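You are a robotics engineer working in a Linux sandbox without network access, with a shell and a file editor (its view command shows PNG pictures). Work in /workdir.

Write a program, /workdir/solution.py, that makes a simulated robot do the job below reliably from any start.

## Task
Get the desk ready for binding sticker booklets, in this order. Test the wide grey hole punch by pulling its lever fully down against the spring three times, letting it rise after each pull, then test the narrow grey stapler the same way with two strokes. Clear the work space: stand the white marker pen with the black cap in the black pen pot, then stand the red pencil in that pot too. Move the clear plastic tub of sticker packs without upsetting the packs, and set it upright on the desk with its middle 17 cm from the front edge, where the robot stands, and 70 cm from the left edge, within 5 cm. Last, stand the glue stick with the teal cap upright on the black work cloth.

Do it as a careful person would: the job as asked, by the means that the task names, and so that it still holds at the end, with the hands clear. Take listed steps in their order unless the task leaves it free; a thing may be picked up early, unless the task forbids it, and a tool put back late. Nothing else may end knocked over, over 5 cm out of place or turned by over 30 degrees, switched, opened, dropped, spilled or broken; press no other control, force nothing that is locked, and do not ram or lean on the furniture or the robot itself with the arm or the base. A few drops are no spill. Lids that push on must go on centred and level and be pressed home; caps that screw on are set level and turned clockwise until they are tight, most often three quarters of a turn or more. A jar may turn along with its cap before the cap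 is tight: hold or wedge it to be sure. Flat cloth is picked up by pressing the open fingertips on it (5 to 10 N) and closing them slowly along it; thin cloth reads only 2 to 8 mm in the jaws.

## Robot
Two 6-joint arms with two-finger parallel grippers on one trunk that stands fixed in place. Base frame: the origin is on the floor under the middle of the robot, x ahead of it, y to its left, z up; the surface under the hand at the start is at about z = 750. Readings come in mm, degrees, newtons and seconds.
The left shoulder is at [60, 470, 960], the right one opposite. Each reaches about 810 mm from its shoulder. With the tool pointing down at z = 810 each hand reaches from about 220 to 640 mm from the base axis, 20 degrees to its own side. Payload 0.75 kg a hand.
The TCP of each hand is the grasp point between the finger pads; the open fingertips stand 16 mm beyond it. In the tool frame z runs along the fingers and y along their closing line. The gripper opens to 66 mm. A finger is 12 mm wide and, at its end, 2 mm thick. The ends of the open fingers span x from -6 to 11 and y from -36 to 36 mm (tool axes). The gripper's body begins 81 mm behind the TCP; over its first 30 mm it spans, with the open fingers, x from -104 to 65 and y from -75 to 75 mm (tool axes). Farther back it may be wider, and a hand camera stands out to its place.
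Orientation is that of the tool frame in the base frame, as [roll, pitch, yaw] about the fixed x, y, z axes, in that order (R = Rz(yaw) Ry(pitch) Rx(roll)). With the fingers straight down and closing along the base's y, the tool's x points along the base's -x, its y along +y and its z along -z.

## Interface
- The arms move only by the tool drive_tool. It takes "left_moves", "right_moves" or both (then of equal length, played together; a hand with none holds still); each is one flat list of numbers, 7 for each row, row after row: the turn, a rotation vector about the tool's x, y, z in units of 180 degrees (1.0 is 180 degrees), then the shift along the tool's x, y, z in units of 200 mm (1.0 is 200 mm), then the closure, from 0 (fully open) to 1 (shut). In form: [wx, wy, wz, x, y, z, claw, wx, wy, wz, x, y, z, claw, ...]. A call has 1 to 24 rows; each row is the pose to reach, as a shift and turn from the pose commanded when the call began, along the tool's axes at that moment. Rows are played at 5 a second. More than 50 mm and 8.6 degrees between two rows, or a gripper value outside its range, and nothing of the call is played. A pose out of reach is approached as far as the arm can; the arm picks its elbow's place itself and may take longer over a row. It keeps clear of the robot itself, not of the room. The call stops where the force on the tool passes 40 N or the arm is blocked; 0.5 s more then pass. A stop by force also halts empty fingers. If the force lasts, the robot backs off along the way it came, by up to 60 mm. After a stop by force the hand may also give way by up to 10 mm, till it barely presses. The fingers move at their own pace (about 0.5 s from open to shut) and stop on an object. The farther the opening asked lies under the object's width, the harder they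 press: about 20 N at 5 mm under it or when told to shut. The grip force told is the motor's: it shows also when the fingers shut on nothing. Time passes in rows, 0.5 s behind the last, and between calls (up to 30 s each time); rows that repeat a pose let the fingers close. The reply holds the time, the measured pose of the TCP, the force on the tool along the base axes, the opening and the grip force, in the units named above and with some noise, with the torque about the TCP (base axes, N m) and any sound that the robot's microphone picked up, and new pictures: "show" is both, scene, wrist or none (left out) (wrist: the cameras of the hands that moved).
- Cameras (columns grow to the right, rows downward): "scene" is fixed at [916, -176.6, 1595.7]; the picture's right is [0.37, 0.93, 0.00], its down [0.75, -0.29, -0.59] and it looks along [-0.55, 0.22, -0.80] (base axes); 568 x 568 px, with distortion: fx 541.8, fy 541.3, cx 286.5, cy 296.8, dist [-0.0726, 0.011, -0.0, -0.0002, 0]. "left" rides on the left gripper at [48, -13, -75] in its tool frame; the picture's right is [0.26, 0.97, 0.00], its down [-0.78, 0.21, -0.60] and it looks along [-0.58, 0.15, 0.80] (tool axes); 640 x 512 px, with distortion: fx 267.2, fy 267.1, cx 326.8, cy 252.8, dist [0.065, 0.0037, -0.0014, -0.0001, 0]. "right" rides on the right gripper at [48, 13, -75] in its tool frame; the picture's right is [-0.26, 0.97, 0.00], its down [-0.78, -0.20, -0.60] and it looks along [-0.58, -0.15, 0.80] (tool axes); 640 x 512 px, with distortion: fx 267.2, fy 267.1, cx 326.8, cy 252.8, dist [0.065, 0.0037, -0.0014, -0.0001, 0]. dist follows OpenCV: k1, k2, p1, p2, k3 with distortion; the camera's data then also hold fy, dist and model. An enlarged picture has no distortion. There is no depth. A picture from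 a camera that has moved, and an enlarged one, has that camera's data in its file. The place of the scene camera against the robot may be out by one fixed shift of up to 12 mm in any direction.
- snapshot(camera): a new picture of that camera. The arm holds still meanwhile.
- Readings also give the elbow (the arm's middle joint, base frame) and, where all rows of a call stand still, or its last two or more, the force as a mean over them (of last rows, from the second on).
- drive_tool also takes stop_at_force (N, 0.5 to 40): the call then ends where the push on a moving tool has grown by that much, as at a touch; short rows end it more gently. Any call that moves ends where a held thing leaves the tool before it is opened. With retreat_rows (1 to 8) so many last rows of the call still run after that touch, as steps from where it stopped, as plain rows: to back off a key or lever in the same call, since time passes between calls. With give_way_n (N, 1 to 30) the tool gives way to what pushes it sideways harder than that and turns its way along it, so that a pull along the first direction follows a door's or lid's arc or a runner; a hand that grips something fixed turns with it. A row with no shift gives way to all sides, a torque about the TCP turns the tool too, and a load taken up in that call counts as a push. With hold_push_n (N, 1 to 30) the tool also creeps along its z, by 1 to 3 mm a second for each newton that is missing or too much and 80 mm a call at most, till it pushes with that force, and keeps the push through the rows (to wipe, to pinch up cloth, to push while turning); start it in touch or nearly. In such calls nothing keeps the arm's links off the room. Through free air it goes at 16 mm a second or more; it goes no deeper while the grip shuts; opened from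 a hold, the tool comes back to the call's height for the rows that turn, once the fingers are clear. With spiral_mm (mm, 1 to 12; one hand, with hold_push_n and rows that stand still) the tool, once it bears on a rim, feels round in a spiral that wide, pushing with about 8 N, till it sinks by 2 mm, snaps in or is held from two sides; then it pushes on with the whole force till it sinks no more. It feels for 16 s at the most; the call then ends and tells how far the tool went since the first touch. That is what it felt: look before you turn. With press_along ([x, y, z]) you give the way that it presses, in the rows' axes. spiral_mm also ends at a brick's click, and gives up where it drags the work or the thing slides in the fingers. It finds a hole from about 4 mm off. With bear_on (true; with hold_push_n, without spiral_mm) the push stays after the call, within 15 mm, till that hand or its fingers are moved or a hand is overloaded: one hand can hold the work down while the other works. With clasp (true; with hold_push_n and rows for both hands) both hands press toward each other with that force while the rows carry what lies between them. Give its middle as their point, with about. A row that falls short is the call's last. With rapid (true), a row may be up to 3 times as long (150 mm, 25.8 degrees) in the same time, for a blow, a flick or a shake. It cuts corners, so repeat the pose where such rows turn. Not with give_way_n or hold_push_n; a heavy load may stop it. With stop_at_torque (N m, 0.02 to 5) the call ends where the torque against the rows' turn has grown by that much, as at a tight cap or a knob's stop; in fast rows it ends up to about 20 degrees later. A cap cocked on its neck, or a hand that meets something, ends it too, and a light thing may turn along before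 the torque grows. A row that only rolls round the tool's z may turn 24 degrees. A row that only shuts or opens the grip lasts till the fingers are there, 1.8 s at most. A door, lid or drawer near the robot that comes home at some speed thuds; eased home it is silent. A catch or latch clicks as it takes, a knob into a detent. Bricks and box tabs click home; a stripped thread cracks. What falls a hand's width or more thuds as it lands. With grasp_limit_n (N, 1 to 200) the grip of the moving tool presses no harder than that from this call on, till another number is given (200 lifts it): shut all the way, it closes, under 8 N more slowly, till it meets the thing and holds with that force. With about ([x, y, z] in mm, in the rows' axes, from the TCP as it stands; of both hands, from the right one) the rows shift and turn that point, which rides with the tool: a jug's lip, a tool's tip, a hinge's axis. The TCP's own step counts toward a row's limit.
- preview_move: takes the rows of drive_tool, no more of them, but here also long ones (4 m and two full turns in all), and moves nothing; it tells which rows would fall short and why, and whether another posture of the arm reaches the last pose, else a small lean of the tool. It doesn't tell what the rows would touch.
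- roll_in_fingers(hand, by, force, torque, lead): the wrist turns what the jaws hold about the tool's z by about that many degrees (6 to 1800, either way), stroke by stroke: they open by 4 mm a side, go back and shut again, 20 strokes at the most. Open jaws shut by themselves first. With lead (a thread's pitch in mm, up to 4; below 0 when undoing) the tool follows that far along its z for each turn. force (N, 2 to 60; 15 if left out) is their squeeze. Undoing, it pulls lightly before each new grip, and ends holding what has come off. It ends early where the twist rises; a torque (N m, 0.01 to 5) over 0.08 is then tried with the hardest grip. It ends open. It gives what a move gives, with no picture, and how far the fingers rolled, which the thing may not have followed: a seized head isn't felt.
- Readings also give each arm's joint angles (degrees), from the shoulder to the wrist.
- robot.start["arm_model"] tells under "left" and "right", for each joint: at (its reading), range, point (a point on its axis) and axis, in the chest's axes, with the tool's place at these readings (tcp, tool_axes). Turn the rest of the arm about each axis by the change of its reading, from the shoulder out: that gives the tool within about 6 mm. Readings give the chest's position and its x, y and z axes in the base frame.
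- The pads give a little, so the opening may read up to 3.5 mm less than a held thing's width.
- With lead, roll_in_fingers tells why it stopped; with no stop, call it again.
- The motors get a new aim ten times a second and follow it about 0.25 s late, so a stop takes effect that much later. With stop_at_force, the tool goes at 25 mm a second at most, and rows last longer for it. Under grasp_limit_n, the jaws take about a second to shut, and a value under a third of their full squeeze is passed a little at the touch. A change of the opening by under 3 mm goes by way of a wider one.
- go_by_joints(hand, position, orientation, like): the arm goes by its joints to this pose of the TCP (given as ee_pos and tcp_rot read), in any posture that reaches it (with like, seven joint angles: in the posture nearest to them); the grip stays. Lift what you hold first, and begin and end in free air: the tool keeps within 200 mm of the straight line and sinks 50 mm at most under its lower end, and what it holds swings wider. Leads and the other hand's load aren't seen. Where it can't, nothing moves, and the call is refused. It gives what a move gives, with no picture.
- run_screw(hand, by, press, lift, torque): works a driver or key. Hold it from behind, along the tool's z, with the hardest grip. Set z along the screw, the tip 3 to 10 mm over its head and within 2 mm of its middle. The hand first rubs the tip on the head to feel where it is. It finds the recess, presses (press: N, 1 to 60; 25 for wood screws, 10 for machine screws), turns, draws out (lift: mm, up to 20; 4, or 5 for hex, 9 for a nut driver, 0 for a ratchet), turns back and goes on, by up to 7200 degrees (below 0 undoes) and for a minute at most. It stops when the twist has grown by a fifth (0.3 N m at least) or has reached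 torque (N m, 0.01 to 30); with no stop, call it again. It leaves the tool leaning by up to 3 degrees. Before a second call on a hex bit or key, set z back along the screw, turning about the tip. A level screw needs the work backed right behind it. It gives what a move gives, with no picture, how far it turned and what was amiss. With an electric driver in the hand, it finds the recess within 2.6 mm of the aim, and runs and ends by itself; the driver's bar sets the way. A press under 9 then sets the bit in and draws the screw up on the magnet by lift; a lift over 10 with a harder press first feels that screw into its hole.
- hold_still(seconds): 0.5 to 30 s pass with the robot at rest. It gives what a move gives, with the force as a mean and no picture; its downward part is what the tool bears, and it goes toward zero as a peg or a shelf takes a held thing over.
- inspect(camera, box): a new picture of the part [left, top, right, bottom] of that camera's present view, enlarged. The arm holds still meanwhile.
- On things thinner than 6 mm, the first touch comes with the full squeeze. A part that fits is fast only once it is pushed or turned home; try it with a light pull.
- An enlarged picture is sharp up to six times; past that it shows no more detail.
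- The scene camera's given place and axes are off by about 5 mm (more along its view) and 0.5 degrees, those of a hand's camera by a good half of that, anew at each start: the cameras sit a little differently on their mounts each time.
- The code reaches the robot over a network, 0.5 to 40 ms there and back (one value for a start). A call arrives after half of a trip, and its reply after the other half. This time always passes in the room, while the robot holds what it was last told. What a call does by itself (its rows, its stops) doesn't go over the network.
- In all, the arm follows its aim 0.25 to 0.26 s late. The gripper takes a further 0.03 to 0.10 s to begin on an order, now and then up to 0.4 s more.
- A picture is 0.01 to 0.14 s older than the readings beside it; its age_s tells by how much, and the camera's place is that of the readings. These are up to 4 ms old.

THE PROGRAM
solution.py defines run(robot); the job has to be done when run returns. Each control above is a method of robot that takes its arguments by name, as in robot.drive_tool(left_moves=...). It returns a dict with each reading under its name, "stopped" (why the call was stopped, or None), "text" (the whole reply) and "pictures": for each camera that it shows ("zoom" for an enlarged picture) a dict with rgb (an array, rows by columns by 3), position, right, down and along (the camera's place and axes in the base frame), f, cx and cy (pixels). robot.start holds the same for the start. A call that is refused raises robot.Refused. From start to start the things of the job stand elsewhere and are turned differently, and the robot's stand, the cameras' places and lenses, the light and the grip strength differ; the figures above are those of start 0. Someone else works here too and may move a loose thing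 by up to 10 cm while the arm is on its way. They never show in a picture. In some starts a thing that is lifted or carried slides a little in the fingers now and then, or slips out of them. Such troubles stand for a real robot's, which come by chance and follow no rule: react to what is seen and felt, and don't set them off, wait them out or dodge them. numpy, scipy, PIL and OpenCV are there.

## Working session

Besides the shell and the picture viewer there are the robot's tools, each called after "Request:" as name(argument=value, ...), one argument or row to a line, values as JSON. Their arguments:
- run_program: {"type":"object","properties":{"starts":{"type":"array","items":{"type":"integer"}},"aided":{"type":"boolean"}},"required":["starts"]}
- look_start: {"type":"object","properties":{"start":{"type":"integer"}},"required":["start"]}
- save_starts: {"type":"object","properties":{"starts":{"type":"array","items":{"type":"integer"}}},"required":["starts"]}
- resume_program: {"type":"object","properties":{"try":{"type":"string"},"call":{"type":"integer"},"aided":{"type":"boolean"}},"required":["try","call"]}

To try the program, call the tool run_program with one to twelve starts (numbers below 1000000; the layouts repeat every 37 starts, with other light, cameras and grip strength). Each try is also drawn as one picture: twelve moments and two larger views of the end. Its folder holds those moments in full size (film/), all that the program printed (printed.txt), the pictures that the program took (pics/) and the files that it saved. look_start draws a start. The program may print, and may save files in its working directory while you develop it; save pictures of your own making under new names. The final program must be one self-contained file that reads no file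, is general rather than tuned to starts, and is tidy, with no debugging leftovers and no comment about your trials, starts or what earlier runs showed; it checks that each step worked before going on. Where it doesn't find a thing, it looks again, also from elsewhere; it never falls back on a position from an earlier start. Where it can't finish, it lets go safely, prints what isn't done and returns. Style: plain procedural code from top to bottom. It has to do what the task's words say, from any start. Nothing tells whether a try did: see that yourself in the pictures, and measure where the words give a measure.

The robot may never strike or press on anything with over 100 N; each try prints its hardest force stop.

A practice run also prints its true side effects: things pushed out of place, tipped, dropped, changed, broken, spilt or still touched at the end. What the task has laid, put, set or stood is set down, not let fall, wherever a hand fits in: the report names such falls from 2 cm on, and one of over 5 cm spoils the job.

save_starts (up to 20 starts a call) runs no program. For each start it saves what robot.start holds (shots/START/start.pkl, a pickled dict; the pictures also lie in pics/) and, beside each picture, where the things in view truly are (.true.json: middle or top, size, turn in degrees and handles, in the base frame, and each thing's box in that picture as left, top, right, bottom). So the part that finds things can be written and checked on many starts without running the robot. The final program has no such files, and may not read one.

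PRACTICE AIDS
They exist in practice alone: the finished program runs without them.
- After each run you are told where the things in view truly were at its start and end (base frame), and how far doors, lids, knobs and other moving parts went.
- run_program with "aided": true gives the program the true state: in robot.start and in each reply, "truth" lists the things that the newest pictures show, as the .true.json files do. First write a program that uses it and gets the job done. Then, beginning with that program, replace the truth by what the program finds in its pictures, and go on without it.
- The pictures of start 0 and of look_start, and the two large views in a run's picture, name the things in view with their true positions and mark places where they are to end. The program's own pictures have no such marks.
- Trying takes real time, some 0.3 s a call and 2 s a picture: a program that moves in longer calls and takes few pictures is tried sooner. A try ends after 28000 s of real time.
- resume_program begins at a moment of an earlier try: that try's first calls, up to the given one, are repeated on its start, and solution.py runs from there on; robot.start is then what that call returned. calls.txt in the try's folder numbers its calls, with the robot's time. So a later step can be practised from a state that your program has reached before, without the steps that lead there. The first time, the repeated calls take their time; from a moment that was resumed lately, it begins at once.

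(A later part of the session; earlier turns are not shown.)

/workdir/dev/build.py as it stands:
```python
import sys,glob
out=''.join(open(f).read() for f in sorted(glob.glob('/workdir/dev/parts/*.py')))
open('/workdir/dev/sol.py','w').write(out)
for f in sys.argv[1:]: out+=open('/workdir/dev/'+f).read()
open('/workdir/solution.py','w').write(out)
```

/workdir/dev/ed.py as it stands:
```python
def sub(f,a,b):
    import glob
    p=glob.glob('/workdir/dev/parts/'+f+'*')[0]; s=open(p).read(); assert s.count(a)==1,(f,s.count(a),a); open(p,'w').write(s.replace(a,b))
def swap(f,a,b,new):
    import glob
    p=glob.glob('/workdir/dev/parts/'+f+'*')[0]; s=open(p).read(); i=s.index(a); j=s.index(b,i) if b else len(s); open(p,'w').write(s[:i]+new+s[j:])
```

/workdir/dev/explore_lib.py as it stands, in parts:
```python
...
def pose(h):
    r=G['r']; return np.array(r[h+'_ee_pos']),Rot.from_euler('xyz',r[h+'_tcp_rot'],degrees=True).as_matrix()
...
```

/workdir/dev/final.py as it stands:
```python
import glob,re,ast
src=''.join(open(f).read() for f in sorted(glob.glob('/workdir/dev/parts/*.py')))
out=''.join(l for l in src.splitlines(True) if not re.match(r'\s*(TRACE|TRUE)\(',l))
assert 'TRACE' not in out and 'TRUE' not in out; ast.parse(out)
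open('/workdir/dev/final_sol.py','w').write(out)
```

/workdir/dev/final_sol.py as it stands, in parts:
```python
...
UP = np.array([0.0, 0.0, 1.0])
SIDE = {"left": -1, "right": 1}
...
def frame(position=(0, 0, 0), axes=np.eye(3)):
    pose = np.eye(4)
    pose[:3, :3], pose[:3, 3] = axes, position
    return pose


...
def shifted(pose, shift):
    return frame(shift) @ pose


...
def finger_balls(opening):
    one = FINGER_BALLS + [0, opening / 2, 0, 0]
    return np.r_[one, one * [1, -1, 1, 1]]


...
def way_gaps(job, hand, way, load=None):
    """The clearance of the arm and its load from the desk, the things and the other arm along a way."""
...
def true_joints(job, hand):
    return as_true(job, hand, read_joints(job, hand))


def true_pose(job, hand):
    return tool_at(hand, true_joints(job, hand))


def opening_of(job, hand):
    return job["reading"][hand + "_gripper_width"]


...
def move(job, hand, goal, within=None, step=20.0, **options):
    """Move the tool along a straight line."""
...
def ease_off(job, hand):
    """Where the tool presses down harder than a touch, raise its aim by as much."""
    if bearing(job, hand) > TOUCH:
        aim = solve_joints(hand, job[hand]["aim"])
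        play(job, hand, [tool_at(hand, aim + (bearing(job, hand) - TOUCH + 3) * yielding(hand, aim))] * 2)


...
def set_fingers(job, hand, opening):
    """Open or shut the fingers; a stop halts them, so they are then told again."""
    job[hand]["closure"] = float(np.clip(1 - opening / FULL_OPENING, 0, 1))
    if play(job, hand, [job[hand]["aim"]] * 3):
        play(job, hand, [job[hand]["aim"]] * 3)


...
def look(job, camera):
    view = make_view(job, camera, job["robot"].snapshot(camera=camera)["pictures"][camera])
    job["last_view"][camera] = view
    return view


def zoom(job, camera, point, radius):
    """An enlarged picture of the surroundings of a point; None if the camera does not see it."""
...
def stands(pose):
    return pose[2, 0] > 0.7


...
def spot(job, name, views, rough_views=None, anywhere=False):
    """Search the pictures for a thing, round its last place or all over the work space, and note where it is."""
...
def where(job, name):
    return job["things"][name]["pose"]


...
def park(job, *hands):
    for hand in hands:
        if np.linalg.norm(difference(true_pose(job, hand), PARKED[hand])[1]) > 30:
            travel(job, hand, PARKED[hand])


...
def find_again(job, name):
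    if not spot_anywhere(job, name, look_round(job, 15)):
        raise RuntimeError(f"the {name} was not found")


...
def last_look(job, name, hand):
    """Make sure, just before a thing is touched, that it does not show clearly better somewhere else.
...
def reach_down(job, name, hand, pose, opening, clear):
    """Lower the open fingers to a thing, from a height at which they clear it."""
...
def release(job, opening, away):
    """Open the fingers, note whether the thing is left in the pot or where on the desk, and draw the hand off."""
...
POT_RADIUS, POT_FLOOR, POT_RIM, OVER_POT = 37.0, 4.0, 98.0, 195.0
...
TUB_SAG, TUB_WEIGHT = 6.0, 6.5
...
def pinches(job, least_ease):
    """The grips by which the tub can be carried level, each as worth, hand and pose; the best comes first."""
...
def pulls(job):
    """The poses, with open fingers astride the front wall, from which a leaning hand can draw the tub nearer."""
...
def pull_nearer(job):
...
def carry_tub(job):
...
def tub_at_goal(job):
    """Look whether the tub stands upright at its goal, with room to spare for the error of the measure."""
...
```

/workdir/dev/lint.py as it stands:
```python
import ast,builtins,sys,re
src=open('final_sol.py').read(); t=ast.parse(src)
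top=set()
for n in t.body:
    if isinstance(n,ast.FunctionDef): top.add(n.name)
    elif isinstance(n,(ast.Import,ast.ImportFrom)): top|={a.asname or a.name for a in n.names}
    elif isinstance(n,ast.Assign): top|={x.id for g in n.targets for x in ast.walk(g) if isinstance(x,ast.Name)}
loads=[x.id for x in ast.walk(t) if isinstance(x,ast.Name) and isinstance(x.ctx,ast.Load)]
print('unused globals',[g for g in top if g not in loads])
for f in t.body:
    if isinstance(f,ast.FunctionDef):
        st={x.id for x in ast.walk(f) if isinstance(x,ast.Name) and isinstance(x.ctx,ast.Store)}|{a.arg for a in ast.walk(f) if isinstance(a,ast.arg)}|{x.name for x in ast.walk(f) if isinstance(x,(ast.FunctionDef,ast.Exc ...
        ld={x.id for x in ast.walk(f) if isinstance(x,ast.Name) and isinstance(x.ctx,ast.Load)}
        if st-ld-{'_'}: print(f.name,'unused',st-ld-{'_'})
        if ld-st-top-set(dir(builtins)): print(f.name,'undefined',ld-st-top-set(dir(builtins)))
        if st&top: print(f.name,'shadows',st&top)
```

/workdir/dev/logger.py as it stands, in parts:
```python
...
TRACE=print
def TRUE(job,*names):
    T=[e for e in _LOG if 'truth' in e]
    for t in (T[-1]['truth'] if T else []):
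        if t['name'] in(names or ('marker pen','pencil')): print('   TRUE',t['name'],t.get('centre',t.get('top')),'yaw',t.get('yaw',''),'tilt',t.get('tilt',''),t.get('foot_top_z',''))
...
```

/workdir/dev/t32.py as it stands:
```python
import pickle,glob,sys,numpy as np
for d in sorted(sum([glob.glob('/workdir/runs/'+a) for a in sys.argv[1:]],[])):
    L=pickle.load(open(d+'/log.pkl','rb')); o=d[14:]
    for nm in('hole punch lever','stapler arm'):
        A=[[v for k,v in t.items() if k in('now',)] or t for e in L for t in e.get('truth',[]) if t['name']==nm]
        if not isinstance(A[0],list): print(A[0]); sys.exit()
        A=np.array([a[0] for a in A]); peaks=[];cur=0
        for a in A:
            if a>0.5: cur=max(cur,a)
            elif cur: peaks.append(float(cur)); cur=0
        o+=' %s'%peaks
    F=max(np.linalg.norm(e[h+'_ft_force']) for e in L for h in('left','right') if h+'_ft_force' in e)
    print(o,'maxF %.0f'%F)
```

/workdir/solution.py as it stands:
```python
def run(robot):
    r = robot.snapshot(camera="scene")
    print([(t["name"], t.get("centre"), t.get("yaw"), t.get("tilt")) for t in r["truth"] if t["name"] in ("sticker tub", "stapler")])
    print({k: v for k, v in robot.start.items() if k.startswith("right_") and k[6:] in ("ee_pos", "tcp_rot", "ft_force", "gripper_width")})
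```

```bash
cd /workdir/dev; cat > /tmp/e.py <<'E'
from ed import sub,swap
swap('65','def reach_down(','    held = np.linalg.inv(true_pose','''def reach_down(job, name, hand, pose):
    """Lower the open fingers round a thing. A canted hand stays higher by as much as its lower finger stands out."""
    low = shifted(pose, opening_of(job, hand) / 2 * abs(pose[2, 1]) * UP)
    if move(job, hand, low, step=4.0, learn=False) or true_pose(job, hand)[2, 3] - low[2, 3] > 8:
        raise RuntimeError(f"the fingers did not get down to the {name}")
    ease_off(job, hand)


def take(job, name, hand, pose, width, opening, shape, clear):
    """Shut the fingers round a thing, coming from a height that clears it. Its shape is spheres in its own frame."""
    set_fingers(job, hand, opening)
    if move(job, hand, shifted(pose, clear * UP), within=1.5):
        raise RuntimeError(f"the hand was stopped over the {name}")
    last_look(job, name, hand)
    reach_down(job, name, hand, pose)
    if abs(pose[2, 1]) > 0.2:
        set_fingers(job, hand, width + 4)
        reach_down(job, name, hand, pose)
    set_fingers(job, hand, 0)
''')
sub('65','''    TRACE("opened", opening_of(job, hand), true_pose(job, hand)[:3].T.ravel(), job["robot"].snapshot(camera="scene") and "")
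    TRUE(job)
    move(job, hand, shifted(true_pose(job, hand), away), step=10.0, learn=False)
''','''    move(job, hand, shifted(true_pose(job, hand), away), step=10.0, learn=False)
    TRACE("released", name, way_gaps(job, hand, [true_joints(job, hand)]))
''')
sub('65','30 * (UP - pose[:3, 2])','44 * (UP - pose[:3, 2])')
sub('65','rests on the desk, and let go."""','rests on the desk, let go, and rise well clear of it."""')
sub('50','"pot_lean": 0.0, "flanks"','"pot_lean": 0.0, "pot_opening": 24.0, "flanks"')
sub('50','"pot_lean": 3.5, "flanks"','"pot_lean": 3.5, "pot_opening": 24.0, "flanks"')
sub('50','"pot_opening": 24.0, "flanks": np','"flanks": np')
sub('50','"pot_opening": 24.0, "flanks": fl','"flanks": fl')
sub('70','POT_RADIUS, POT_FLOOR, POT_RIM, OVER_POT = 37.0, 4.0, 98.0, 195.0\n','POT_RADIUS, POT_FLOOR, POT_RIM, OVER_POT = 37.0, 4.0, 98.0, 195.0\nPOT_OPENING = 24.0  # how far the fingers open among the pens\n')
sub('70','finger_balls(width + 6)','finger_balls(POT_OPENING)')
sub('70','release(job, grip["width"] + 6,','release(job, POT_OPENING,')
swap('80','def tub_at_goal(',None,'''def tub_miss(job):
    """Look how far from its goal the tub stands."""
    park(job, *SIDE)
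    look(job, "scene")
    view = zoom(job, "scene", where(job, "tub")[:3, 3], 240)
    if view is None or not spot(job, "tub", [view]):
        find_again(job, "tub")
    TRACE("off", where(job, "tub")[:3, 3] - job["tub_goal"]); TRUE(job, "sticker tub")
    return np.linalg.norm((where(job, "tub")[:3, 3] - job["tub_goal"])[:2])


def move_tub(job):
    if tub_miss(job) < TUB_TOLERANCE:
        return
    for least_ease in (13, 8, 4):
        if not pinches(job, least_ease) and pulls(job):
            pull_nearer(job)
    for tolerance in (TUB_TOLERANCE - 7, TUB_TOLERANCE):
        carry_tub(job)
        if tub_miss(job) < tolerance:
            return
    raise RuntimeError("the tub does not stand at its goal")
''')
sub('80','TUB_SAG, TUB_WEIGHT = 6.0, 6.5\n','TUB_SAG, TUB_WEIGHT = 6.0, 6.5\nTUB_TOLERANCE = 43.0  # the 50 mm that are allowed, less the error of the measure\n')
E
PYTHONPATH=. python3 /tmp/e.py; python3 build.py logger.py; python3 final.py; python3 lint.py; diff final_v1.py final_sol.py | grep -c .
```

```text
unused globals ['run']
70
```

Request:
run_program(
  starts=[1004,1005,1031,143],
  aided=true,
)

```text
start 1004: the program ran to its end; ended at 642 s after 325 calls; force stops 0; side effects: none; picture: runs/037_start1004/film.png
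truly, at the start (base frame, mm): hole punch lever middle [280.0, -160.0, 808.0], turned to -0.0 degrees (shut 0.0, open 16.0); stapler arm middle [310.0, 19.0, 791.0], turned to -0.0 degrees (shut 0.0, open 9.0); marker pen middle [346.0, 199.0, 759.0], turned -114.0 degrees; pen pot top [495.0, 313.0, 754.0], turned 82.0 degrees; pencil middle [321.0, 325.0, 754.0], turned 4.0 degrees; sticker tub middle [589.0, 27.0, 783.0], turned -135.0 degrees; desk front strip top [225.0, 0.0, 750.0], turned -90.0 degrees; glue stick middle [340.0, -280.0, 798.0], turned 54.0 degrees; work cloth middle [517.0, -289.0, 751.0]; hole punch middle [290.0, -160.0, 769.0], turned -90.0 degrees; stapler middle [310.0, 20.0, 766.0], turned -90.0 degrees; pen middle [469.0, 303.0, 825.0], turned 18.0 degrees; pencil middle [470.0, 332.0, 839.0], turned -37.0 degrees; pencil middle [520.0, 294.0, 839.0], turned 144.0 degrees; marker pen middle [491.0, 297.0, 821.0], turned -172.0 degrees; pen middle [500.0, 341.0, 825.0], turned -96.0 degrees
truly, at the end (base frame, mm): hole punch lever middle [282.0, -160.0, 808.0], turned to -0.0 degrees (shut 0.0, open 16.0); stapler arm middle [310.0, 18.0, 791.0], turned to -0.0 degrees (shut 0.0, open 9.0); marker pen middle [500.0, 321.0, 821.0], turned 49.0 degrees; pencil middle [513.0, 287.0, 840.0], turned 133.0 degrees; sticker tub middle [286.0, 204.0, 783.0], turned -177.0 degrees; desk front strip top [225.0, 0.0, 750.0], turned -90.0 degrees; glue stick middle [484.0, -308.0, 800.0], turned 50.0 degrees; work cloth middle [517.0, -289.0, 751.0]; pencil middle [470.0, 332.0, 839.0], turned -37.0 degrees; pen middle [500.0, 341.0, 825.0], turned -96.0 degrees; letter sheet middle [480.0, -865.0, 750.0]; pen middle [469.0, 303.0, 825.0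], turned 18.0 degrees
truly, parts that move: hole punch lever turns from 0 (shut) to 16 (open) degrees: -0 at the start, -0 to 16 on the way, -0 at the end; stapler arm turns from 0 (shut) to 9 (open) degrees: -0 at the start, -0 to 9 on the way, -0 at the end; pen case lid turns from 0 (shut) to 115 (open) degrees: -0 at the start, -0 to -0 on the way, -0 at the end; resin lamp switch slides from 0 (shut) to 12 (open) mm: 0 at the start, 0 to 0 on the way, 0 at the end

start 1005: the program ran to its end; ended at 632 s after 332 calls; force stops 0; side effects: none; picture: runs/037_start1005/film.png
truly, at the start (base frame, mm): hole punch lever middle [330.0, -310.0, 808.0], turned to -0.0 degrees (shut 0.0, open 16.0); stapler arm middle [360.0, -131.0, 791.0], turned to -0.0 degrees (shut 0.0, open 9.0); marker pen middle [468.0, -88.0, 759.0], turned 81.0 degrees; pen pot top [612.0, 134.0, 754.0], turned -88.0 degrees; pencil middle [318.0, 105.0, 754.0], turned 124.0 degrees; sticker tub middle [639.0, -123.0, 783.0], turned -135.0 degrees; desk front strip top [275.0, -150.0, 750.0], turned -90.0 degrees; glue stick middle [355.0, -410.0, 798.0], turned 153.0 degrees; work cloth middle [567.0, -439.0, 751.0]; hole punch middle [340.0, -310.0, 769.0], turned -90.0 degrees; stapler middle [360.0, -130.0, 766.0], turned -90.0 degrees; pencil middle [584.0, 148.0, 839.0], turned -26.0 degrees; pen middle [588.0, 118.0, 825.0], turned 32.0 degrees; pen case lid middle [661.0, -346.0, 772.0], turned to -0.0 degrees (shut 0.0, open 115.0); pen case middle [661.0, -346.0, 757.0], turned -90.0 degrees; pen middle [612.0, 106.0, 825.0], turned 94.0 degrees
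truly, at the end (base frame, mm): hole punch lever middle [333.0, -310.0, 808.0], turned to -0.0 degrees (shut 0.0, open 16.0); stapler arm middle [360.0, -132.0, 791.0], turned to -0.0 degrees (shut 0.0, open 9.0); marker pen middle [619.0, 124.0, 821.0], turned -32.0 degrees; pencil middle [610.0, 104.0, 840.0], turned -51.0 degrees; sticker tub middle [322.0, 53.0, 783.0], turned -150.0 degrees; desk front strip top [275.0, -150.0, 750.0], turned -90.0 degrees; glue stick middle [545.0, -463.0, 800.0], turned 155.0 degrees; work cloth middle [567.0, -439.0, 751.0]; hole punch middle [344.0, -310.0, 769.0], turned -90.0 degrees
truly, parts that move: hole punch lever turns from 0 (shut) to 16 (open) degrees: -0 at the start, -0 to 16 on the way, -0 at the end; stapler arm turns from 0 (shut) to 9 (open) degrees: -0 at the start, -0 to 9 on the way, -0 at the end; pen case lid turns from 0 (shut) to 115 (open) degrees: -0 at the start, -0 to -0 on the way, -0 at the end; wax warmer switch slides from 0 (shut) to 12 (open) mm: 0 at the start, 0 to 0 on the way, 0 at the end

start 1031: the program ran to its end; ended at 586 s after 307 calls; force stops 0; side effects: none; picture: runs/037_start1031/film.png
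truly, at the start (base frame, mm): hole punch lever middle [280.0, -110.0, 808.0], turned to -0.0 degrees (shut 0.0, open 16.0); stapler arm middle [310.0, 69.0, 791.0], turned to -0.0 degrees (shut 0.0, open 9.0); marker pen middle [428.0, 179.0, 759.0], turned -83.0 degrees; pen pot top [458.0, 462.0, 754.0], turned 43.0 degrees; pencil middle [241.0, 279.0, 754.0], turned -78.0 degrees; sticker tub middle [589.0, 77.0, 783.0], turned -135.0 degrees; desk front strip top [225.0, 50.0, 750.0], turned -90.0 degrees; glue stick middle [322.0, -200.0, 798.0], turned 62.0 degrees; work cloth middle [517.0, -239.0, 751.0]; pencil middle [466.0, 431.0, 839.0], turned 105.0 degrees; hole punch middle [290.0, -110.0, 769.0], turned -90.0 degrees; marker pen middle [444.0, 452.0, 821.0], turned 150.0 degrees; pen middle [431.0, 471.0, 825.0], turned -21.0 degrees; pen middle [486.0, 455.0, 825.0], turned 163.0 degrees; pencil middle [450.0, 493.0, 839.0], turned -76.0 degrees; stapler middle [310.0, 70.0, 766.0], turned -90.0 degrees
truly, at the end (base frame, mm): hole punch lever middle [283.0, -110.0, 808.0], turned to -0.0 degrees (shut 0.0, open 16.0); stapler arm middle [310.0, 68.0, 791.0], turned to -0.0 degrees (shut 0.0, open 9.0); marker pen middle [457.0, 468.0, 821.0], turned 35.0 degrees; pencil middle [450.0, 430.0, 840.0], turned 84.0 degrees; sticker tub middle [274.0, 269.0, 783.0], turned 103.0 degrees; desk front strip top [225.0, 50.0, 750.0], turned -90.0 degrees; glue stick middle [497.0, -260.0, 800.0], turned 59.0 degrees; work cloth middle [517.0, -239.0, 751.0]; pencil middle [450.0, 493.0, 839.0], turned -75.0 degrees; pen middle [431.0, 470.0, 825.0], turned -21.0 degrees; pen middle [479.0, 480.0, 825.0], turned -137.0 degrees; marker pen middle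 [444.0, 452.0, 821.0], turned 150.0 degrees; pencil middle [466.0, 431.0, 839.0], turned 108.0 degrees; pen middle [486.0, 455.0, 824.0], turned 163.0 degrees; pen pot middle [458.0, 462.0, 799.0], turned 43.0 degrees; letter sheet middle [480.0, -815.0, 750.0]
truly, parts that move: hole punch lever turns from 0 (shut) to 16 (open) degrees: -0 at the start, -0 to 16 on the way, -0 at the end; stapler arm turns from 0 (shut) to 9 (open) degrees: -0 at the start, -0 to 9 on the way, -0 at the end; pen case lid turns from 0 (shut) to 115 (open) degrees: -0 at the start, -0 to -0 on the way, -0 at the end

start 143: the program ran to its end; ended at 632 s after 331 calls; force stops 0; side effects: none; picture: runs/037_start143/film.png
truly, at the start (base frame, mm): hole punch lever middle [280.0, -110.0, 808.0], turned to -0.0 degrees (shut 0.0, open 16.0); stapler arm middle [310.0, 69.0, 791.0], turned to -0.0 degrees (shut 0.0, open 9.0); marker pen middle [428.0, 179.0, 759.0], turned -83.0 degrees; pen pot top [458.0, 462.0, 754.0], turned 43.0 degrees; pencil middle [241.0, 279.0, 754.0], turned -78.0 degrees; sticker tub middle [589.0, 77.0, 783.0], turned -135.0 degrees; desk front strip top [225.0, 50.0, 750.0], turned -90.0 degrees; glue stick middle [322.0, -200.0, 798.0], turned 62.0 degrees; work cloth middle [517.0, -239.0, 751.0]; pencil middle [466.0, 431.0, 839.0], turned 105.0 degrees; pen middle [486.0, 455.0, 825.0], turned 163.0 degrees; marker pen middle [444.0, 452.0, 821.0], turned 150.0 degrees; pen middle [431.0, 471.0, 825.0], turned -21.0 degrees; pencil middle [450.0, 493.0, 839.0], turned -76.0 degrees; pen middle [479.0, 481.0, 825.0], turned -135.0 degrees; pen pot middle [458.0, 462.0, 799.0], turned 43.0 degrees
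truly, at the end (base frame, mm): hole punch lever middle [283.0, -110.0, 808.0], turned to -0.0 degrees (shut 0.0, open 16.0); stapler arm middle [311.0, 68.0, 791.0], turned to -0.0 degrees (shut 0.0, open 9.0); marker pen middle [458.0, 468.0, 821.0], turned 25.0 degrees; pen pot top [457.0, 461.0, 754.0], turned 44.0 degrees; pencil middle [450.0, 429.0, 840.0], turned 82.0 degrees; sticker tub middle [278.0, 264.0, 783.0], turned 103.0 degrees; desk front strip top [225.0, 50.0, 750.0], turned -90.0 degrees; glue stick middle [494.0, -255.0, 800.0], turned 62.0 degrees; work cloth middle [517.0, -239.0, 751.0]; pencil middle [449.0, 492.0, 839.0], turned -75.0 degrees; pen middle [430.0, 469.0, 825.0], turned -20.0 degrees; pen middle [478.0, 480.0, 825.0], turned -130.0 degrees; marker pen middle [444.0, 451.0, 821.0], turned 151.0 degrees; pencil middle [466.0, 430.0, 839.0], turned 110.0 degrees; pen middle [485.0, 454.0, 824.0], turned 164.0 degrees; pen pot middle [457.0, 461.0, 799.0], turned 44.0 degrees
truly, parts that move: hole punch lever turns from 0 (shut) to 16 (open) degrees: -0 at the start, -0 to 16 on the way, -0 at the end; stapler arm turns from 0 (shut) to 9 (open) degrees: -0 at the start, -0 to 9 on the way, -0 at the end; pen case lid turns from 0 (shut) to 115 (open) degrees: -0 at the start, -0 to -0 on the way, -0 at the end
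```

```bash
cd /workdir/dev; for s in 1004 1005 1031 143; do echo == $s; grep "take\|Trouble\|rake\|released\|done" ../runs/037_start$s/out.txt | sed 's/array//g; s/  */ /g' | cut -c1-130; done; python3 t32.py '037_*'; python3 t70.py '037*'
```

```text
== 1004
[119] take marker (([-0.2, 0.1, -0.1]), ([-0.3, 0.4, -0.5])) 15.5 [3.5, -2.8, 8.5]
[130] released marker [71.3]
[140] take marker (([ 0. , -0.1, -0.3]), ([-0.9, 0.5, 0.9])) 15.7 [-8.6, 1.9, 8.0]
[163] released marker [11.1]
[191] take pencil (([-0.1, -0.3, -0.3]), ([-0.4, -1.2, 0.2])) 5.8 [0.0, 0.3, 6.9]
[203] released pencil [47.6]
[214] take pencil (([-0.4, -0. , -0.5]), ([-0.5, 2.2, 1. ])) 6.7 [-3.2, 7.8, 6.4]
[242] released pencil [20.2]
[279] take tub (([-0.1, -0.1, -0. ]), ([ 0.6, 0.6, -0.6])) 2.1 [-0.2, 0.6, 4.5]
[291] released tub [36.]
[311] take glue stick (([-0. , -0.2, 0.3]), ([-0.9, -0.1, 0.4])) 23.5 [2.4, 1.8, 6.6]
[320] released glue stick [48.7]
[325] All done.
== 1005
[112] take marker (([-0.2, 0.3, 0.1]), ([ 0.1, 1. , -2.8])) 16.2 [4.5, 5.3, 7.3]
[122] released marker [56.8]
[136] take marker (([ 0.1, -0.2, 0.1]), ([-2.4, -1.2, -0.5])) 15.9 [-5.1, 11.8, 5.6]
[164] released marker [9.8]
[198] take pencil (([ 0.1, -0. , 0.1]), ([-0.1, -0.1, -0.7])) 5.9 [-2.6, 6.6, 7.7]
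[208] released pencil [80.7]
[220] take pencil (([-0.3, 0.1, 0.4]), ([-1.2, 0.2, -0. ])) 6.4 [-3.3, 2.1, 6.6]
[248] released pencil [22.]
[288] take tub (([ 0. , -0.3, -0.4]), ([-1.9, -2.2, -0.9])) 2.3 [1.5, 3.2, 5.3]
[299] released tub [16.1]
[318] take glue stick (([ 0.2, -0.1, 0. ]), ([ 0.1, -2.3, -0.8])) 24.1 [2.5, 0.0, 6.0]
[327] released glue stick [45.4]
[332] All done.
== 1031
[111] take marker (([-0. , 0.1, -0. ]), ([-1.4, -0.2, 0.9])) 15.7 [-9.4, 2.2, 6.2]
[138] released marker [16.]
[171] take pencil (([-0.6, -0.4, -0.3]), ([-3.6, 1.8, -5.3])) 6.0 [-1.4, 2.5, 5.7]
[182] released pencil [79.4]
[195] take pencil (([-0.4, -0.2, 0.1]), ([1.5, 0.3, 0.5])) 6.6 [-9.2, 1.8, 12.0]
[221] released pencil [25.]
[261] take tub (([-0.1, 0. , 0.3]), ([-1.7, 2.2, 0.6])) 2.0 [7.4, -3.9, 8.4]
[272] released tub [32.5]
[289] take glue stick (([-0.2, -0.1, 0.7]), ([ 0.1, 0. , -0.3])) 23.1 [-0.4, -0.8, 7.5]
[302] released glue stick [52.5]
[307] All done.
== 143
[116] take marker (([-0.6, -0. , -0.1]), ([-0.8, 3.2, 0.2])) 15.5 [-5.7, 2.0, 6.4]
[117] Trouble: the marker is not in the fingers.
[119] released marker [51.9]
[143] take marker (([-0.4, -0.1, 0.3]), ([-0.5, 2.7, -1.1])) 15.8 [-8.7, 3.4, 7.1]
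[166] released marker [14.6]
[199] take pencil (([-0.4, -0.4, -0.4]), ([-3.7, 1.2, -6.4])) 5.5 [-6.6, 6.6, 8.4]
[211] released pencil [82.2]
[226] take pencil (([0.4, 0.3, 0.6]), ([ 2.6, -1.8, -1.4])) 6.5 [-6.0, 1.2, 7.7]
[248] released pencil [23.2]
[284] take tub (([ 0. , -0.3, -0.1]), ([-1.7, 0.8, -1.6])) 2.4 [-4.2, 3.2, 6.8]
[294] released tub [39.4]
[314] take glue stick (([ 0.1, -0.1, 0.1]), ([-1.4, -0.6, -1. ])) 23.0 [7.1, 6.1, 11.9]
[326] released glue stick [56.3]
[331] All done.
037_start1004 [16.0, 16.0, 16.0] [9.0, 9.0] maxF 30
037_start1005 [16.0, 16.0, 16.0] [9.0, 9.0] maxF 31
037_start1031 [16.0, 16.0, 16.0] [9.0, 9.0] maxF 31
037_start143 [16.0, 16.0, 16.0] [9.0, 9.0] maxF 30
037_start1004   entry r27 drop 8.0 fingers-vs-outward   69 | bottom r31 t2 z851 | end r32 t2 z840 moved 1
037_start1005   entry r29 drop 19.0 fingers-vs-outward   42 | bottom r27 t6 z852 | end r26 t6 z840 moved 1
037_start1031   entry r28 drop 8.0 fingers-vs-outward   67 | bottom r34 t2 z852 | end r33 t2 z840 moved 1
037_start143    entry r28 drop 8.0 fingers-vs-outward   67 | bottom r34 t4 z854 | end r33 t4 z840 moved 1
```

```bash
cd /workdir/dev; python3 final.py; python3 lint.py; cp final_sol.py final_v2.py; cp final_sol.py ../solution.py
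df -h /workdir | tail -1
```

```text
unused globals ['run']
/dev/vda        252G  3.1G   79G   4% /
```

Request:
run_program(
  starts=[1010,1011,1012,1013,1014,1015],
)

```text
start 1010: the program ran to its end; ended at 666 s after 352 calls; force stops 0; side effects: none; picture: runs/038_start1010/film.png
truly, at the start (base frame, mm): hole punch lever middle [330.0, -310.0, 808.0], turned to -0.0 degrees (shut 0.0, open 16.0); stapler arm middle [360.0, -131.0, 791.0], turned to -0.0 degrees (shut 0.0, open 9.0); marker pen middle [442.0, -153.0, 759.0], turned 115.0 degrees; pen pot top [550.0, 254.0, 754.0], turned 63.0 degrees; pencil middle [328.0, 150.0, 754.0], turned -82.0 degrees; sticker tub middle [639.0, -123.0, 783.0], turned -135.0 degrees; desk front strip top [275.0, -150.0, 750.0], turned -90.0 degrees; glue stick middle [372.0, -418.0, 798.0], turned 40.0 degrees; work cloth middle [567.0, -439.0, 751.0]; pen middle [522.0, 253.0, 825.0], turned -1.0 degrees; pencil middle [568.0, 227.0, 839.0], turned 125.0 degrees; marker pen middle [540.0, 240.0, 821.0], turned 169.0 degrees; pencil middle [533.0, 281.0, 839.0], turned -56.0 degrees; hole punch middle [340.0, -310.0, 769.0], turned -90.0 degrees; stapler middle [360.0, -130.0, 766.0], turned -90.0 degrees; pen middle [579.0, 256.0, 825.0], turned -177.0 degrees
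truly, at the end (base frame, mm): hole punch lever middle [332.0, -310.0, 808.0], turned to -0.0 degrees (shut 0.0, open 16.0); stapler arm middle [360.0, -132.0, 791.0], turned to -0.0 degrees (shut 0.0, open 9.0); marker pen middle [543.0, 261.0, 821.0], turned -51.0 degrees; pencil middle [555.0, 222.0, 840.0], turned 104.0 degrees; sticker tub middle [340.0, 49.0, 783.0], turned -26.0 degrees; desk front strip top [275.0, -150.0, 750.0], turned -90.0 degrees; glue stick middle [548.0, -457.0, 800.0], turned 41.0 degrees; work cloth middle [567.0, -439.0, 751.0]; index card middle [490.0, 640.0, 751.0], turned -87.0 degrees; hole punch middle [343.0, -310.0, 769.0], turned -90.0 degrees
truly, parts that move: hole punch lever turns from 0 (shut) to 16 (open) degrees: -0 at the start, -0 to 16 on the way, -0 at the end; stapler arm turns from 0 (shut) to 9 (open) degrees: -0 at the start, -0 to 9 on the way, -0 at the end; pen case lid turns from 0 (shut) to 115 (open) degrees: -0 at the start, -0 to -0 on the way, -0 at the end
The pencil does not show in the pot, but it went in there and is nowhere on the desk.
All done.

start 1011: the program ran to its end; ended at 572 s after 294 calls; force stops 0; side effects: none; picture: runs/038_start1011/film.png
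truly, at the start (base frame, mm): hole punch lever middle [280.0, -110.0, 808.0], turned to -0.0 degrees (shut 0.0, open 16.0); stapler arm middle [310.0, 69.0, 791.0], turned to -0.0 degrees (shut 0.0, open 9.0); marker pen middle [380.0, 217.0, 759.0], turned 101.0 degrees; pen pot top [556.0, 351.0, 754.0], turned -154.0 degrees; pencil middle [247.0, 360.0, 754.0], turned -66.0 degrees; sticker tub middle [589.0, 77.0, 783.0], turned -135.0 degrees; desk front strip top [225.0, 50.0, 750.0], turned -90.0 degrees; glue stick middle [318.0, -259.0, 798.0], turned -168.0 degrees; work cloth middle [517.0, -239.0, 751.0]; hole punch middle [290.0, -110.0, 769.0], turned -90.0 degrees; stapler middle [310.0, 70.0, 766.0], turned -90.0 degrees; pen middle [530.0, 340.0, 825.0], turned 28.0 degrees; pencil middle [554.0, 319.0, 839.0], turned 87.0 degrees; pen middle [532.0, 366.0, 825.0], turned -34.0 degrees; pencil middle [558.0, 383.0, 839.0], turned -92.0 degrees; pebble sticker pack middle [578.0, 52.0, 781.0], turned -135.0 degrees
truly, at the end (base frame, mm): hole punch lever middle [283.0, -110.0, 808.0], turned to -0.0 degrees (shut 0.0, open 16.0); stapler arm middle [310.0, 68.0, 791.0], turned to -0.0 degrees (shut 0.0, open 9.0); marker pen middle [569.0, 365.0, 820.0], turned 16.0 degrees; pen pot top [557.0, 351.0, 754.0], turned -154.0 degrees; pencil middle [536.0, 343.0, 840.0], turned 150.0 degrees; sticker tub middle [285.0, 247.0, 783.0], turned -179.0 degrees; desk front strip top [225.0, 50.0, 750.0], turned -90.0 degrees; glue stick middle [494.0, -257.0, 800.0], turned -169.0 degrees; work cloth middle [517.0, -239.0, 751.0]; letter sheet middle [480.0, -815.0, 750.0]; pond sticker pack middle [295.0, 298.0, 771.0], turned -179.0 degrees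; lilac sticker pack middle [293.0, 298.0, 770.0], turned -179.0 degrees; night sticker pack middle [292.0, 295.0, 770.0], turned -179.0 degrees; tulip sticker pack middle [289.0, 289.0, 774.0], turned -179.0 degrees; rosebud sticker pack middle [285.0, 286.0, 775.0], turned -179.0 degrees; checked sticker pack middle [269.0, 282.0, 776.0], turned -179.0 degrees
truly, parts that move: hole punch lever turns from 0 (shut) to 16 (open) degrees: -0 at the start, -0 to 16 on the way, -0 at the end; stapler arm turns from 0 (shut) to 9 (open) degrees: -0 at the start, -0 to 9 on the way, -0 at the end; pen case lid turns from 0 (shut) to 115 (open) degrees: -0 at the start, -0 to -0 on the way, -0 at the end; resin lamp switch slides from 0 (shut) to 12 (open) mm: 0 at the start, 0 to 0 on the way, 0 at the end; resin lamp drawer slides from 0 (shut) to 105 (open) mm: 0 at the start, 0 to 0 on the way, 0 at the end
All done.

start 1012: the program ran to its end; ended at 562 s after 287 calls; force stops 0; side effects: none; picture: runs/038_start1012/film.png
truly, at the start (base frame, mm): hole punch lever middle [280.0, -160.0, 808.0], turned to -0.0 degrees (shut 0.0, open 16.0); stapler arm middle [310.0, 19.0, 791.0], turned to -0.0 degrees (shut 0.0, open 9.0); marker pen middle [401.0, 17.0, 759.0], turned -109.0 degrees; pen pot top [585.0, 281.0, 754.0], turned -26.0 degrees; pencil middle [336.0, 313.0, 754.0], turned -103.0 degrees; sticker tub middle [589.0, 27.0, 783.0], turned -135.0 degrees; desk front strip top [225.0, 0.0, 750.0], turned -90.0 degrees; glue stick middle [281.0, -307.0, 798.0], turned 5.0 degrees; work cloth middle [517.0, -289.0, 751.0]; pencil middle [559.0, 263.0, 839.0], turned 36.0 degrees; pen middle [588.0, 252.0, 825.0],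 turned 94.0 degrees; hole punch middle [290.0, -160.0, 769.0], turned -90.0 degrees; marker pen middle [571.0, 290.0, 821.0], turned 80.0 degrees; pen middle [584.0, 309.0, 825.0], turned -90.0 degrees; pen middle [610.0, 268.0, 825.0], turned 156.0 degrees; pencil middle [611.0, 299.0, 839.0], turned -145.0 degrees
truly, at the end (base frame, mm): hole punch lever middle [283.0, -160.0, 808.0], turned to -0.0 degrees (shut 0.0, open 16.0); stapler arm middle [310.0, 18.0, 791.0], turned to -0.0 degrees (shut 0.0, open 9.0); marker pen middle [593.0, 279.0, 821.0], turned -56.0 degrees; pen pot top [585.0, 280.0, 754.0], turned -26.0 degrees; pencil middle [603.0, 253.0, 840.0], turned 134.0 degrees; sticker tub middle [290.0, 202.0, 783.0], turned -178.0 degrees; desk front strip top [225.0, 0.0, 750.0], turned -90.0 degrees; glue stick middle [493.0, -310.0, 800.0], turned 7.0 degrees; work cloth middle [517.0, -289.0, 751.0]; letter sheet middle [480.0, -865.0, 750.0]
truly, parts that move: hole punch lever turns from 0 (shut) to 16 (open) degrees: -0 at the start, -0 to 16 on the way, -0 at the end; stapler arm turns from 0 (shut) to 9 (open) degrees: -0 at the start, -0 to 9 on the way, -0 at the end; pen case lid turns from 0 (shut) to 115 (open) degrees: -0 at the start, -0 to -0 on the way, -0 at the end; resin lamp switch slides from 0 (shut) to 12 (open) mm: 0 at the start, 0 to 0 on the way, 0 at the end
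All done.

start 1013: the program ran to its end; ended at 550 s after 281 calls; force stops 0; side effects: none; picture: runs/038_start1013/film.png
truly, at the start (base frame, mm): hole punch lever middle [330.0, -110.0, 808.0], turned to -0.0 degrees (shut 0.0, open 16.0); stapler arm middle [360.0, 69.0, 791.0], turned to -0.0 degrees (shut 0.0, open 9.0); marker pen middle [451.0, 136.0, 759.0], turned -116.0 degrees; pen pot top [655.0, 343.0, 754.0], turned -104.0 degrees; pencil middle [273.0, 333.0, 754.0], turned 57.0 degrees; sticker tub middle [639.0, 77.0, 783.0], turned -135.0 degrees; desk front strip top [275.0, 50.0, 750.0], turned -90.0 degrees; glue stick middle [395.0, -210.0, 798.0], turned -134.0 degrees; work cloth middle [567.0, -239.0, 751.0]; hole punch middle [340.0, -110.0, 769.0], turned -90.0 degrees; stapler middle [360.0, 70.0, 766.0], turned -90.0 degrees; pebble sticker pack middle [628.0, 52.0, 781.0], turned -135.0 degrees; rosy sticker pack middle [640.0, 37.0, 787.0], turned -135.0 degrees; checked sticker pack middle [606.0, 90.0, 776.0], turned -135.0 degrees; landscape sticker pack middle [643.0, 44.0, 786.0], turned -135.0 degrees; pen case lid middle [661.0, -146.0, 772.0], turned to -0.0 degrees (shut 0.0, open 115.0)
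truly, at the end (base frame, mm): hole punch lever middle [332.0, -110.0, 808.0], turned to -0.0 degrees (shut 0.0, open 16.0); stapler arm middle [360.0, 68.0, 791.0], turned to -0.0 degrees (shut 0.0, open 9.0); marker pen middle [659.0, 338.0, 821.0], turned 17.0 degrees; pen pot top [655.0, 343.0, 754.0], turned -104.0 degrees; pencil middle [672.0, 316.0, 840.0], turned -5.0 degrees; sticker tub middle [318.0, 247.0, 783.0], turned -174.0 degrees; desk front strip top [275.0, 50.0, 750.0], turned -90.0 degrees; glue stick middle [514.0, -271.0, 800.0], turned -131.0 degrees; work cloth middle [567.0, -239.0, 751.0]; pond sticker pack middle [324.0, 299.0, 769.0], turned -174.0 degrees; lilac sticker pack middle [322.0, 298.0, 768.0], turned -174.0 degrees; letter sheet middle [530.0, -815.0, 750.0]; night sticker pack middle [322.0, 294.0, 770.0], turned -174.0 degrees; tulip sticker pack middle [320.0, 287.0, 775.0], turned -174.0 degrees; rosebud sticker pack middle [316.0, 283.0, 776.0], turned -174.0 degrees; moon sticker pack middle [349.0, 287.0, 774.0], turned -175.0 degrees
truly, parts that move: hole punch lever turns from 0 (shut) to 16 (open) degrees: -0 at the start, -0 to 16 on the way, -0 at the end; stapler arm turns from 0 (shut) to 9 (open) degrees: -0 at the start, -0 to 9 on the way, -0 at the end; pen case lid turns from 0 (shut) to 115 (open) degrees: -0 at the start, -0 to -0 on the way, -0 at the end
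All done.

start 1014: the program ran to its end; ended at 560 s after 281 calls; force stops 0; side effects: none; picture: runs/038_start1014/film.png
truly, at the start (base frame, mm): hole punch lever middle [330.0, -110.0, 808.0], turned to -0.0 degrees (shut 0.0, open 16.0); stapler arm middle [360.0, 69.0, 791.0], turned to -0.0 degrees (shut 0.0, open 9.0); marker pen middle [430.0, 113.0, 759.0], turned 100.0 degrees; pen pot top [625.0, 328.0, 754.0], turned 75.0 degrees; pencil middle [325.0, 303.0, 754.0], turned -170.0 degrees; sticker tub middle [639.0, 77.0, 783.0], turned -135.0 degrees; desk front strip top [275.0, 50.0, 750.0], turned -90.0 degrees; glue stick middle [386.0, -215.0, 798.0], turned 111.0 degrees; work cloth middle [567.0, -239.0, 751.0]; pen middle [598.0, 322.0, 825.0], turned 11.0 degrees; pencil middle [602.0, 351.0, 839.0], turned -44.0 degrees; marker pen middle [619.0, 313.0, 821.0], turned -179.0 degrees; pencil middle [648.0, 306.0, 839.0], turned 137.0 degrees; pen middle [633.0, 355.0, 825.0], turned -103.0 degrees; hole punch middle [340.0, -110.0, 769.0], turned -90.0 degrees; pen middle [652.0, 336.0, 825.0], turned -165.0 degrees
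truly, at the end (base frame, mm): hole punch lever middle [332.0, -110.0, 808.0], turned to -0.0 degrees (shut 0.0, open 16.0); stapler arm middle [360.0, 68.0, 791.0], turned to -0.0 degrees (shut 0.0, open 9.0); marker pen middle [622.0, 338.0, 821.0], turned -123.0 degrees; pen pot top [625.0, 328.0, 754.0], turned 75.0 degrees; pencil middle [638.0, 299.0, 840.0], turned 101.0 degrees; sticker tub middle [327.0, 248.0, 783.0], turned -156.0 degrees; desk front strip top [275.0, 50.0, 750.0], turned -90.0 degrees; glue stick middle [500.0, -248.0, 800.0], turned 109.0 degrees; work cloth middle [567.0, -239.0, 751.0]; index card middle [490.0, 840.0, 751.0], turned -87.0 degrees; pond sticker pack middle [315.0, 298.0, 772.0], turned -156.0 degrees; letter sheet middle [530.0, -815.0, 750.0]; lilac sticker pack middle [313.0, 297.0, 770.0], turned -156.0 degrees; moon sticker pack middle [341.0, 297.0, 774.0], turned -156.0 degrees; night sticker pack middle [314.0, 294.0, 771.0], turned -156.0 degrees; tulip sticker pack middle [313.0, 288.0, 774.0], turned -156.0 degrees
truly, parts that move: hole punch lever turns from 0 (shut) to 16 (open) degrees: -0 at the start, -0 to 16 on the way, -0 at the end; stapler arm turns from 0 (shut) to 9 (open) degrees: -0 at the start, -0 to 9 on the way, -0 at the end; pen case lid turns from 0 (shut) to 115 (open) degrees: -0 at the start, -0 to -0 on the way, -0 at the end
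All done.

start 1015: the program ran to its end; ended at 606 s after 307 calls; force stops 0; side effects: none; picture: runs/038_start1015/film.png
truly, at the start (base frame, mm): hole punch lever middle [330.0, -310.0, 808.0], turned to -0.0 degrees (shut 0.0, open 16.0); stapler arm middle [360.0, -131.0, 791.0], turned to -0.0 degrees (shut 0.0, open 9.0); marker pen middle [502.0, 62.0, 759.0], turned 161.0 degrees; pen pot top [505.0, 272.0, 754.0], turned -64.0 degrees; pencil middle [347.0, 105.0, 754.0], turned -116.0 degrees; sticker tub middle [639.0, -123.0, 783.0], turned -135.0 degrees; desk front strip top [275.0, -150.0, 750.0], turned -90.0 degrees; glue stick middle [370.0, -454.0, 798.0], turned 69.0 degrees; work cloth middle [567.0, -439.0, 751.0]; pen middle [490.0, 247.0, 825.0], turned 56.0 degrees; pencil middle [473.0, 274.0, 839.0], turned -2.0 degrees; pen middle [517.0, 246.0, 825.0], turned 118.0 degrees; stapler middle [360.0, -130.0, 766.0], turned -90.0 degrees; hole punch middle [340.0, -310.0, 769.0], turned -90.0 degrees; pencil middle [537.0, 270.0, 839.0], turned 177.0 degrees; marker pen middle [500.0, 288.0, 821.0], turned 43.0 degrees
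truly, at the end (base frame, mm): hole punch lever middle [333.0, -310.0, 808.0], turned to -0.0 degrees (shut 0.0, open 16.0); stapler arm middle [360.0, -132.0, 791.0], turned to -0.0 degrees (shut 0.0, open 9.0); marker pen middle [508.0, 267.0, 821.0], turned -113.0 degrees; pencil middle [531.0, 253.0, 840.0], turned 143.0 degrees; sticker tub middle [322.0, 60.0, 783.0], turned -75.0 degrees; desk front strip top [275.0, -150.0, 750.0], turned -90.0 degrees; glue stick middle [538.0, -460.0, 800.0], turned 74.0 degrees; work cloth middle [567.0, -439.0, 751.0]; hole punch middle [344.0, -310.0, 769.0], turned -90.0 degrees
truly, parts that move: hole punch lever turns from 0 (shut) to 16 (open) degrees: -0 at the start, -0 to 16 on the way, -0 at the end; stapler arm turns from 0 (shut) to 9 (open) degrees: -0 at the start, -0 to 9 on the way, -0 at the end; pen case lid turns from 0 (shut) to 115 (open) degrees: -0 at the start, -0 to -0 on the way, -0 at the end
Trouble: the marker is not in the fingers.
All done.
```

```bash
cd /workdir/dev; cat > ends.py <<'E'
import sys,glob,cv2,numpy as np
ims=[]
for d in sorted(glob.glob('../runs/'+sys.argv[1])):
    im=cv2.resize(cv2.imread(sorted(glob.glob(d+'/film/*.png'))[-1]),(500,500),interpolation=cv2.INTER_AREA); cv2.putText(im,d[-4:],(4,18),0,0.6,(0,255,255),1); ims.append(im)
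while len(ims)%3: ims.append(ims[0]*0)
cv2.imwrite('../viz/a.png',np.vstack([np.hstack(ims[i:i+3]) for i in range(0,len(ims),3)]))
E
python3 ends.py '038_*'
```

```text
(no output)
```

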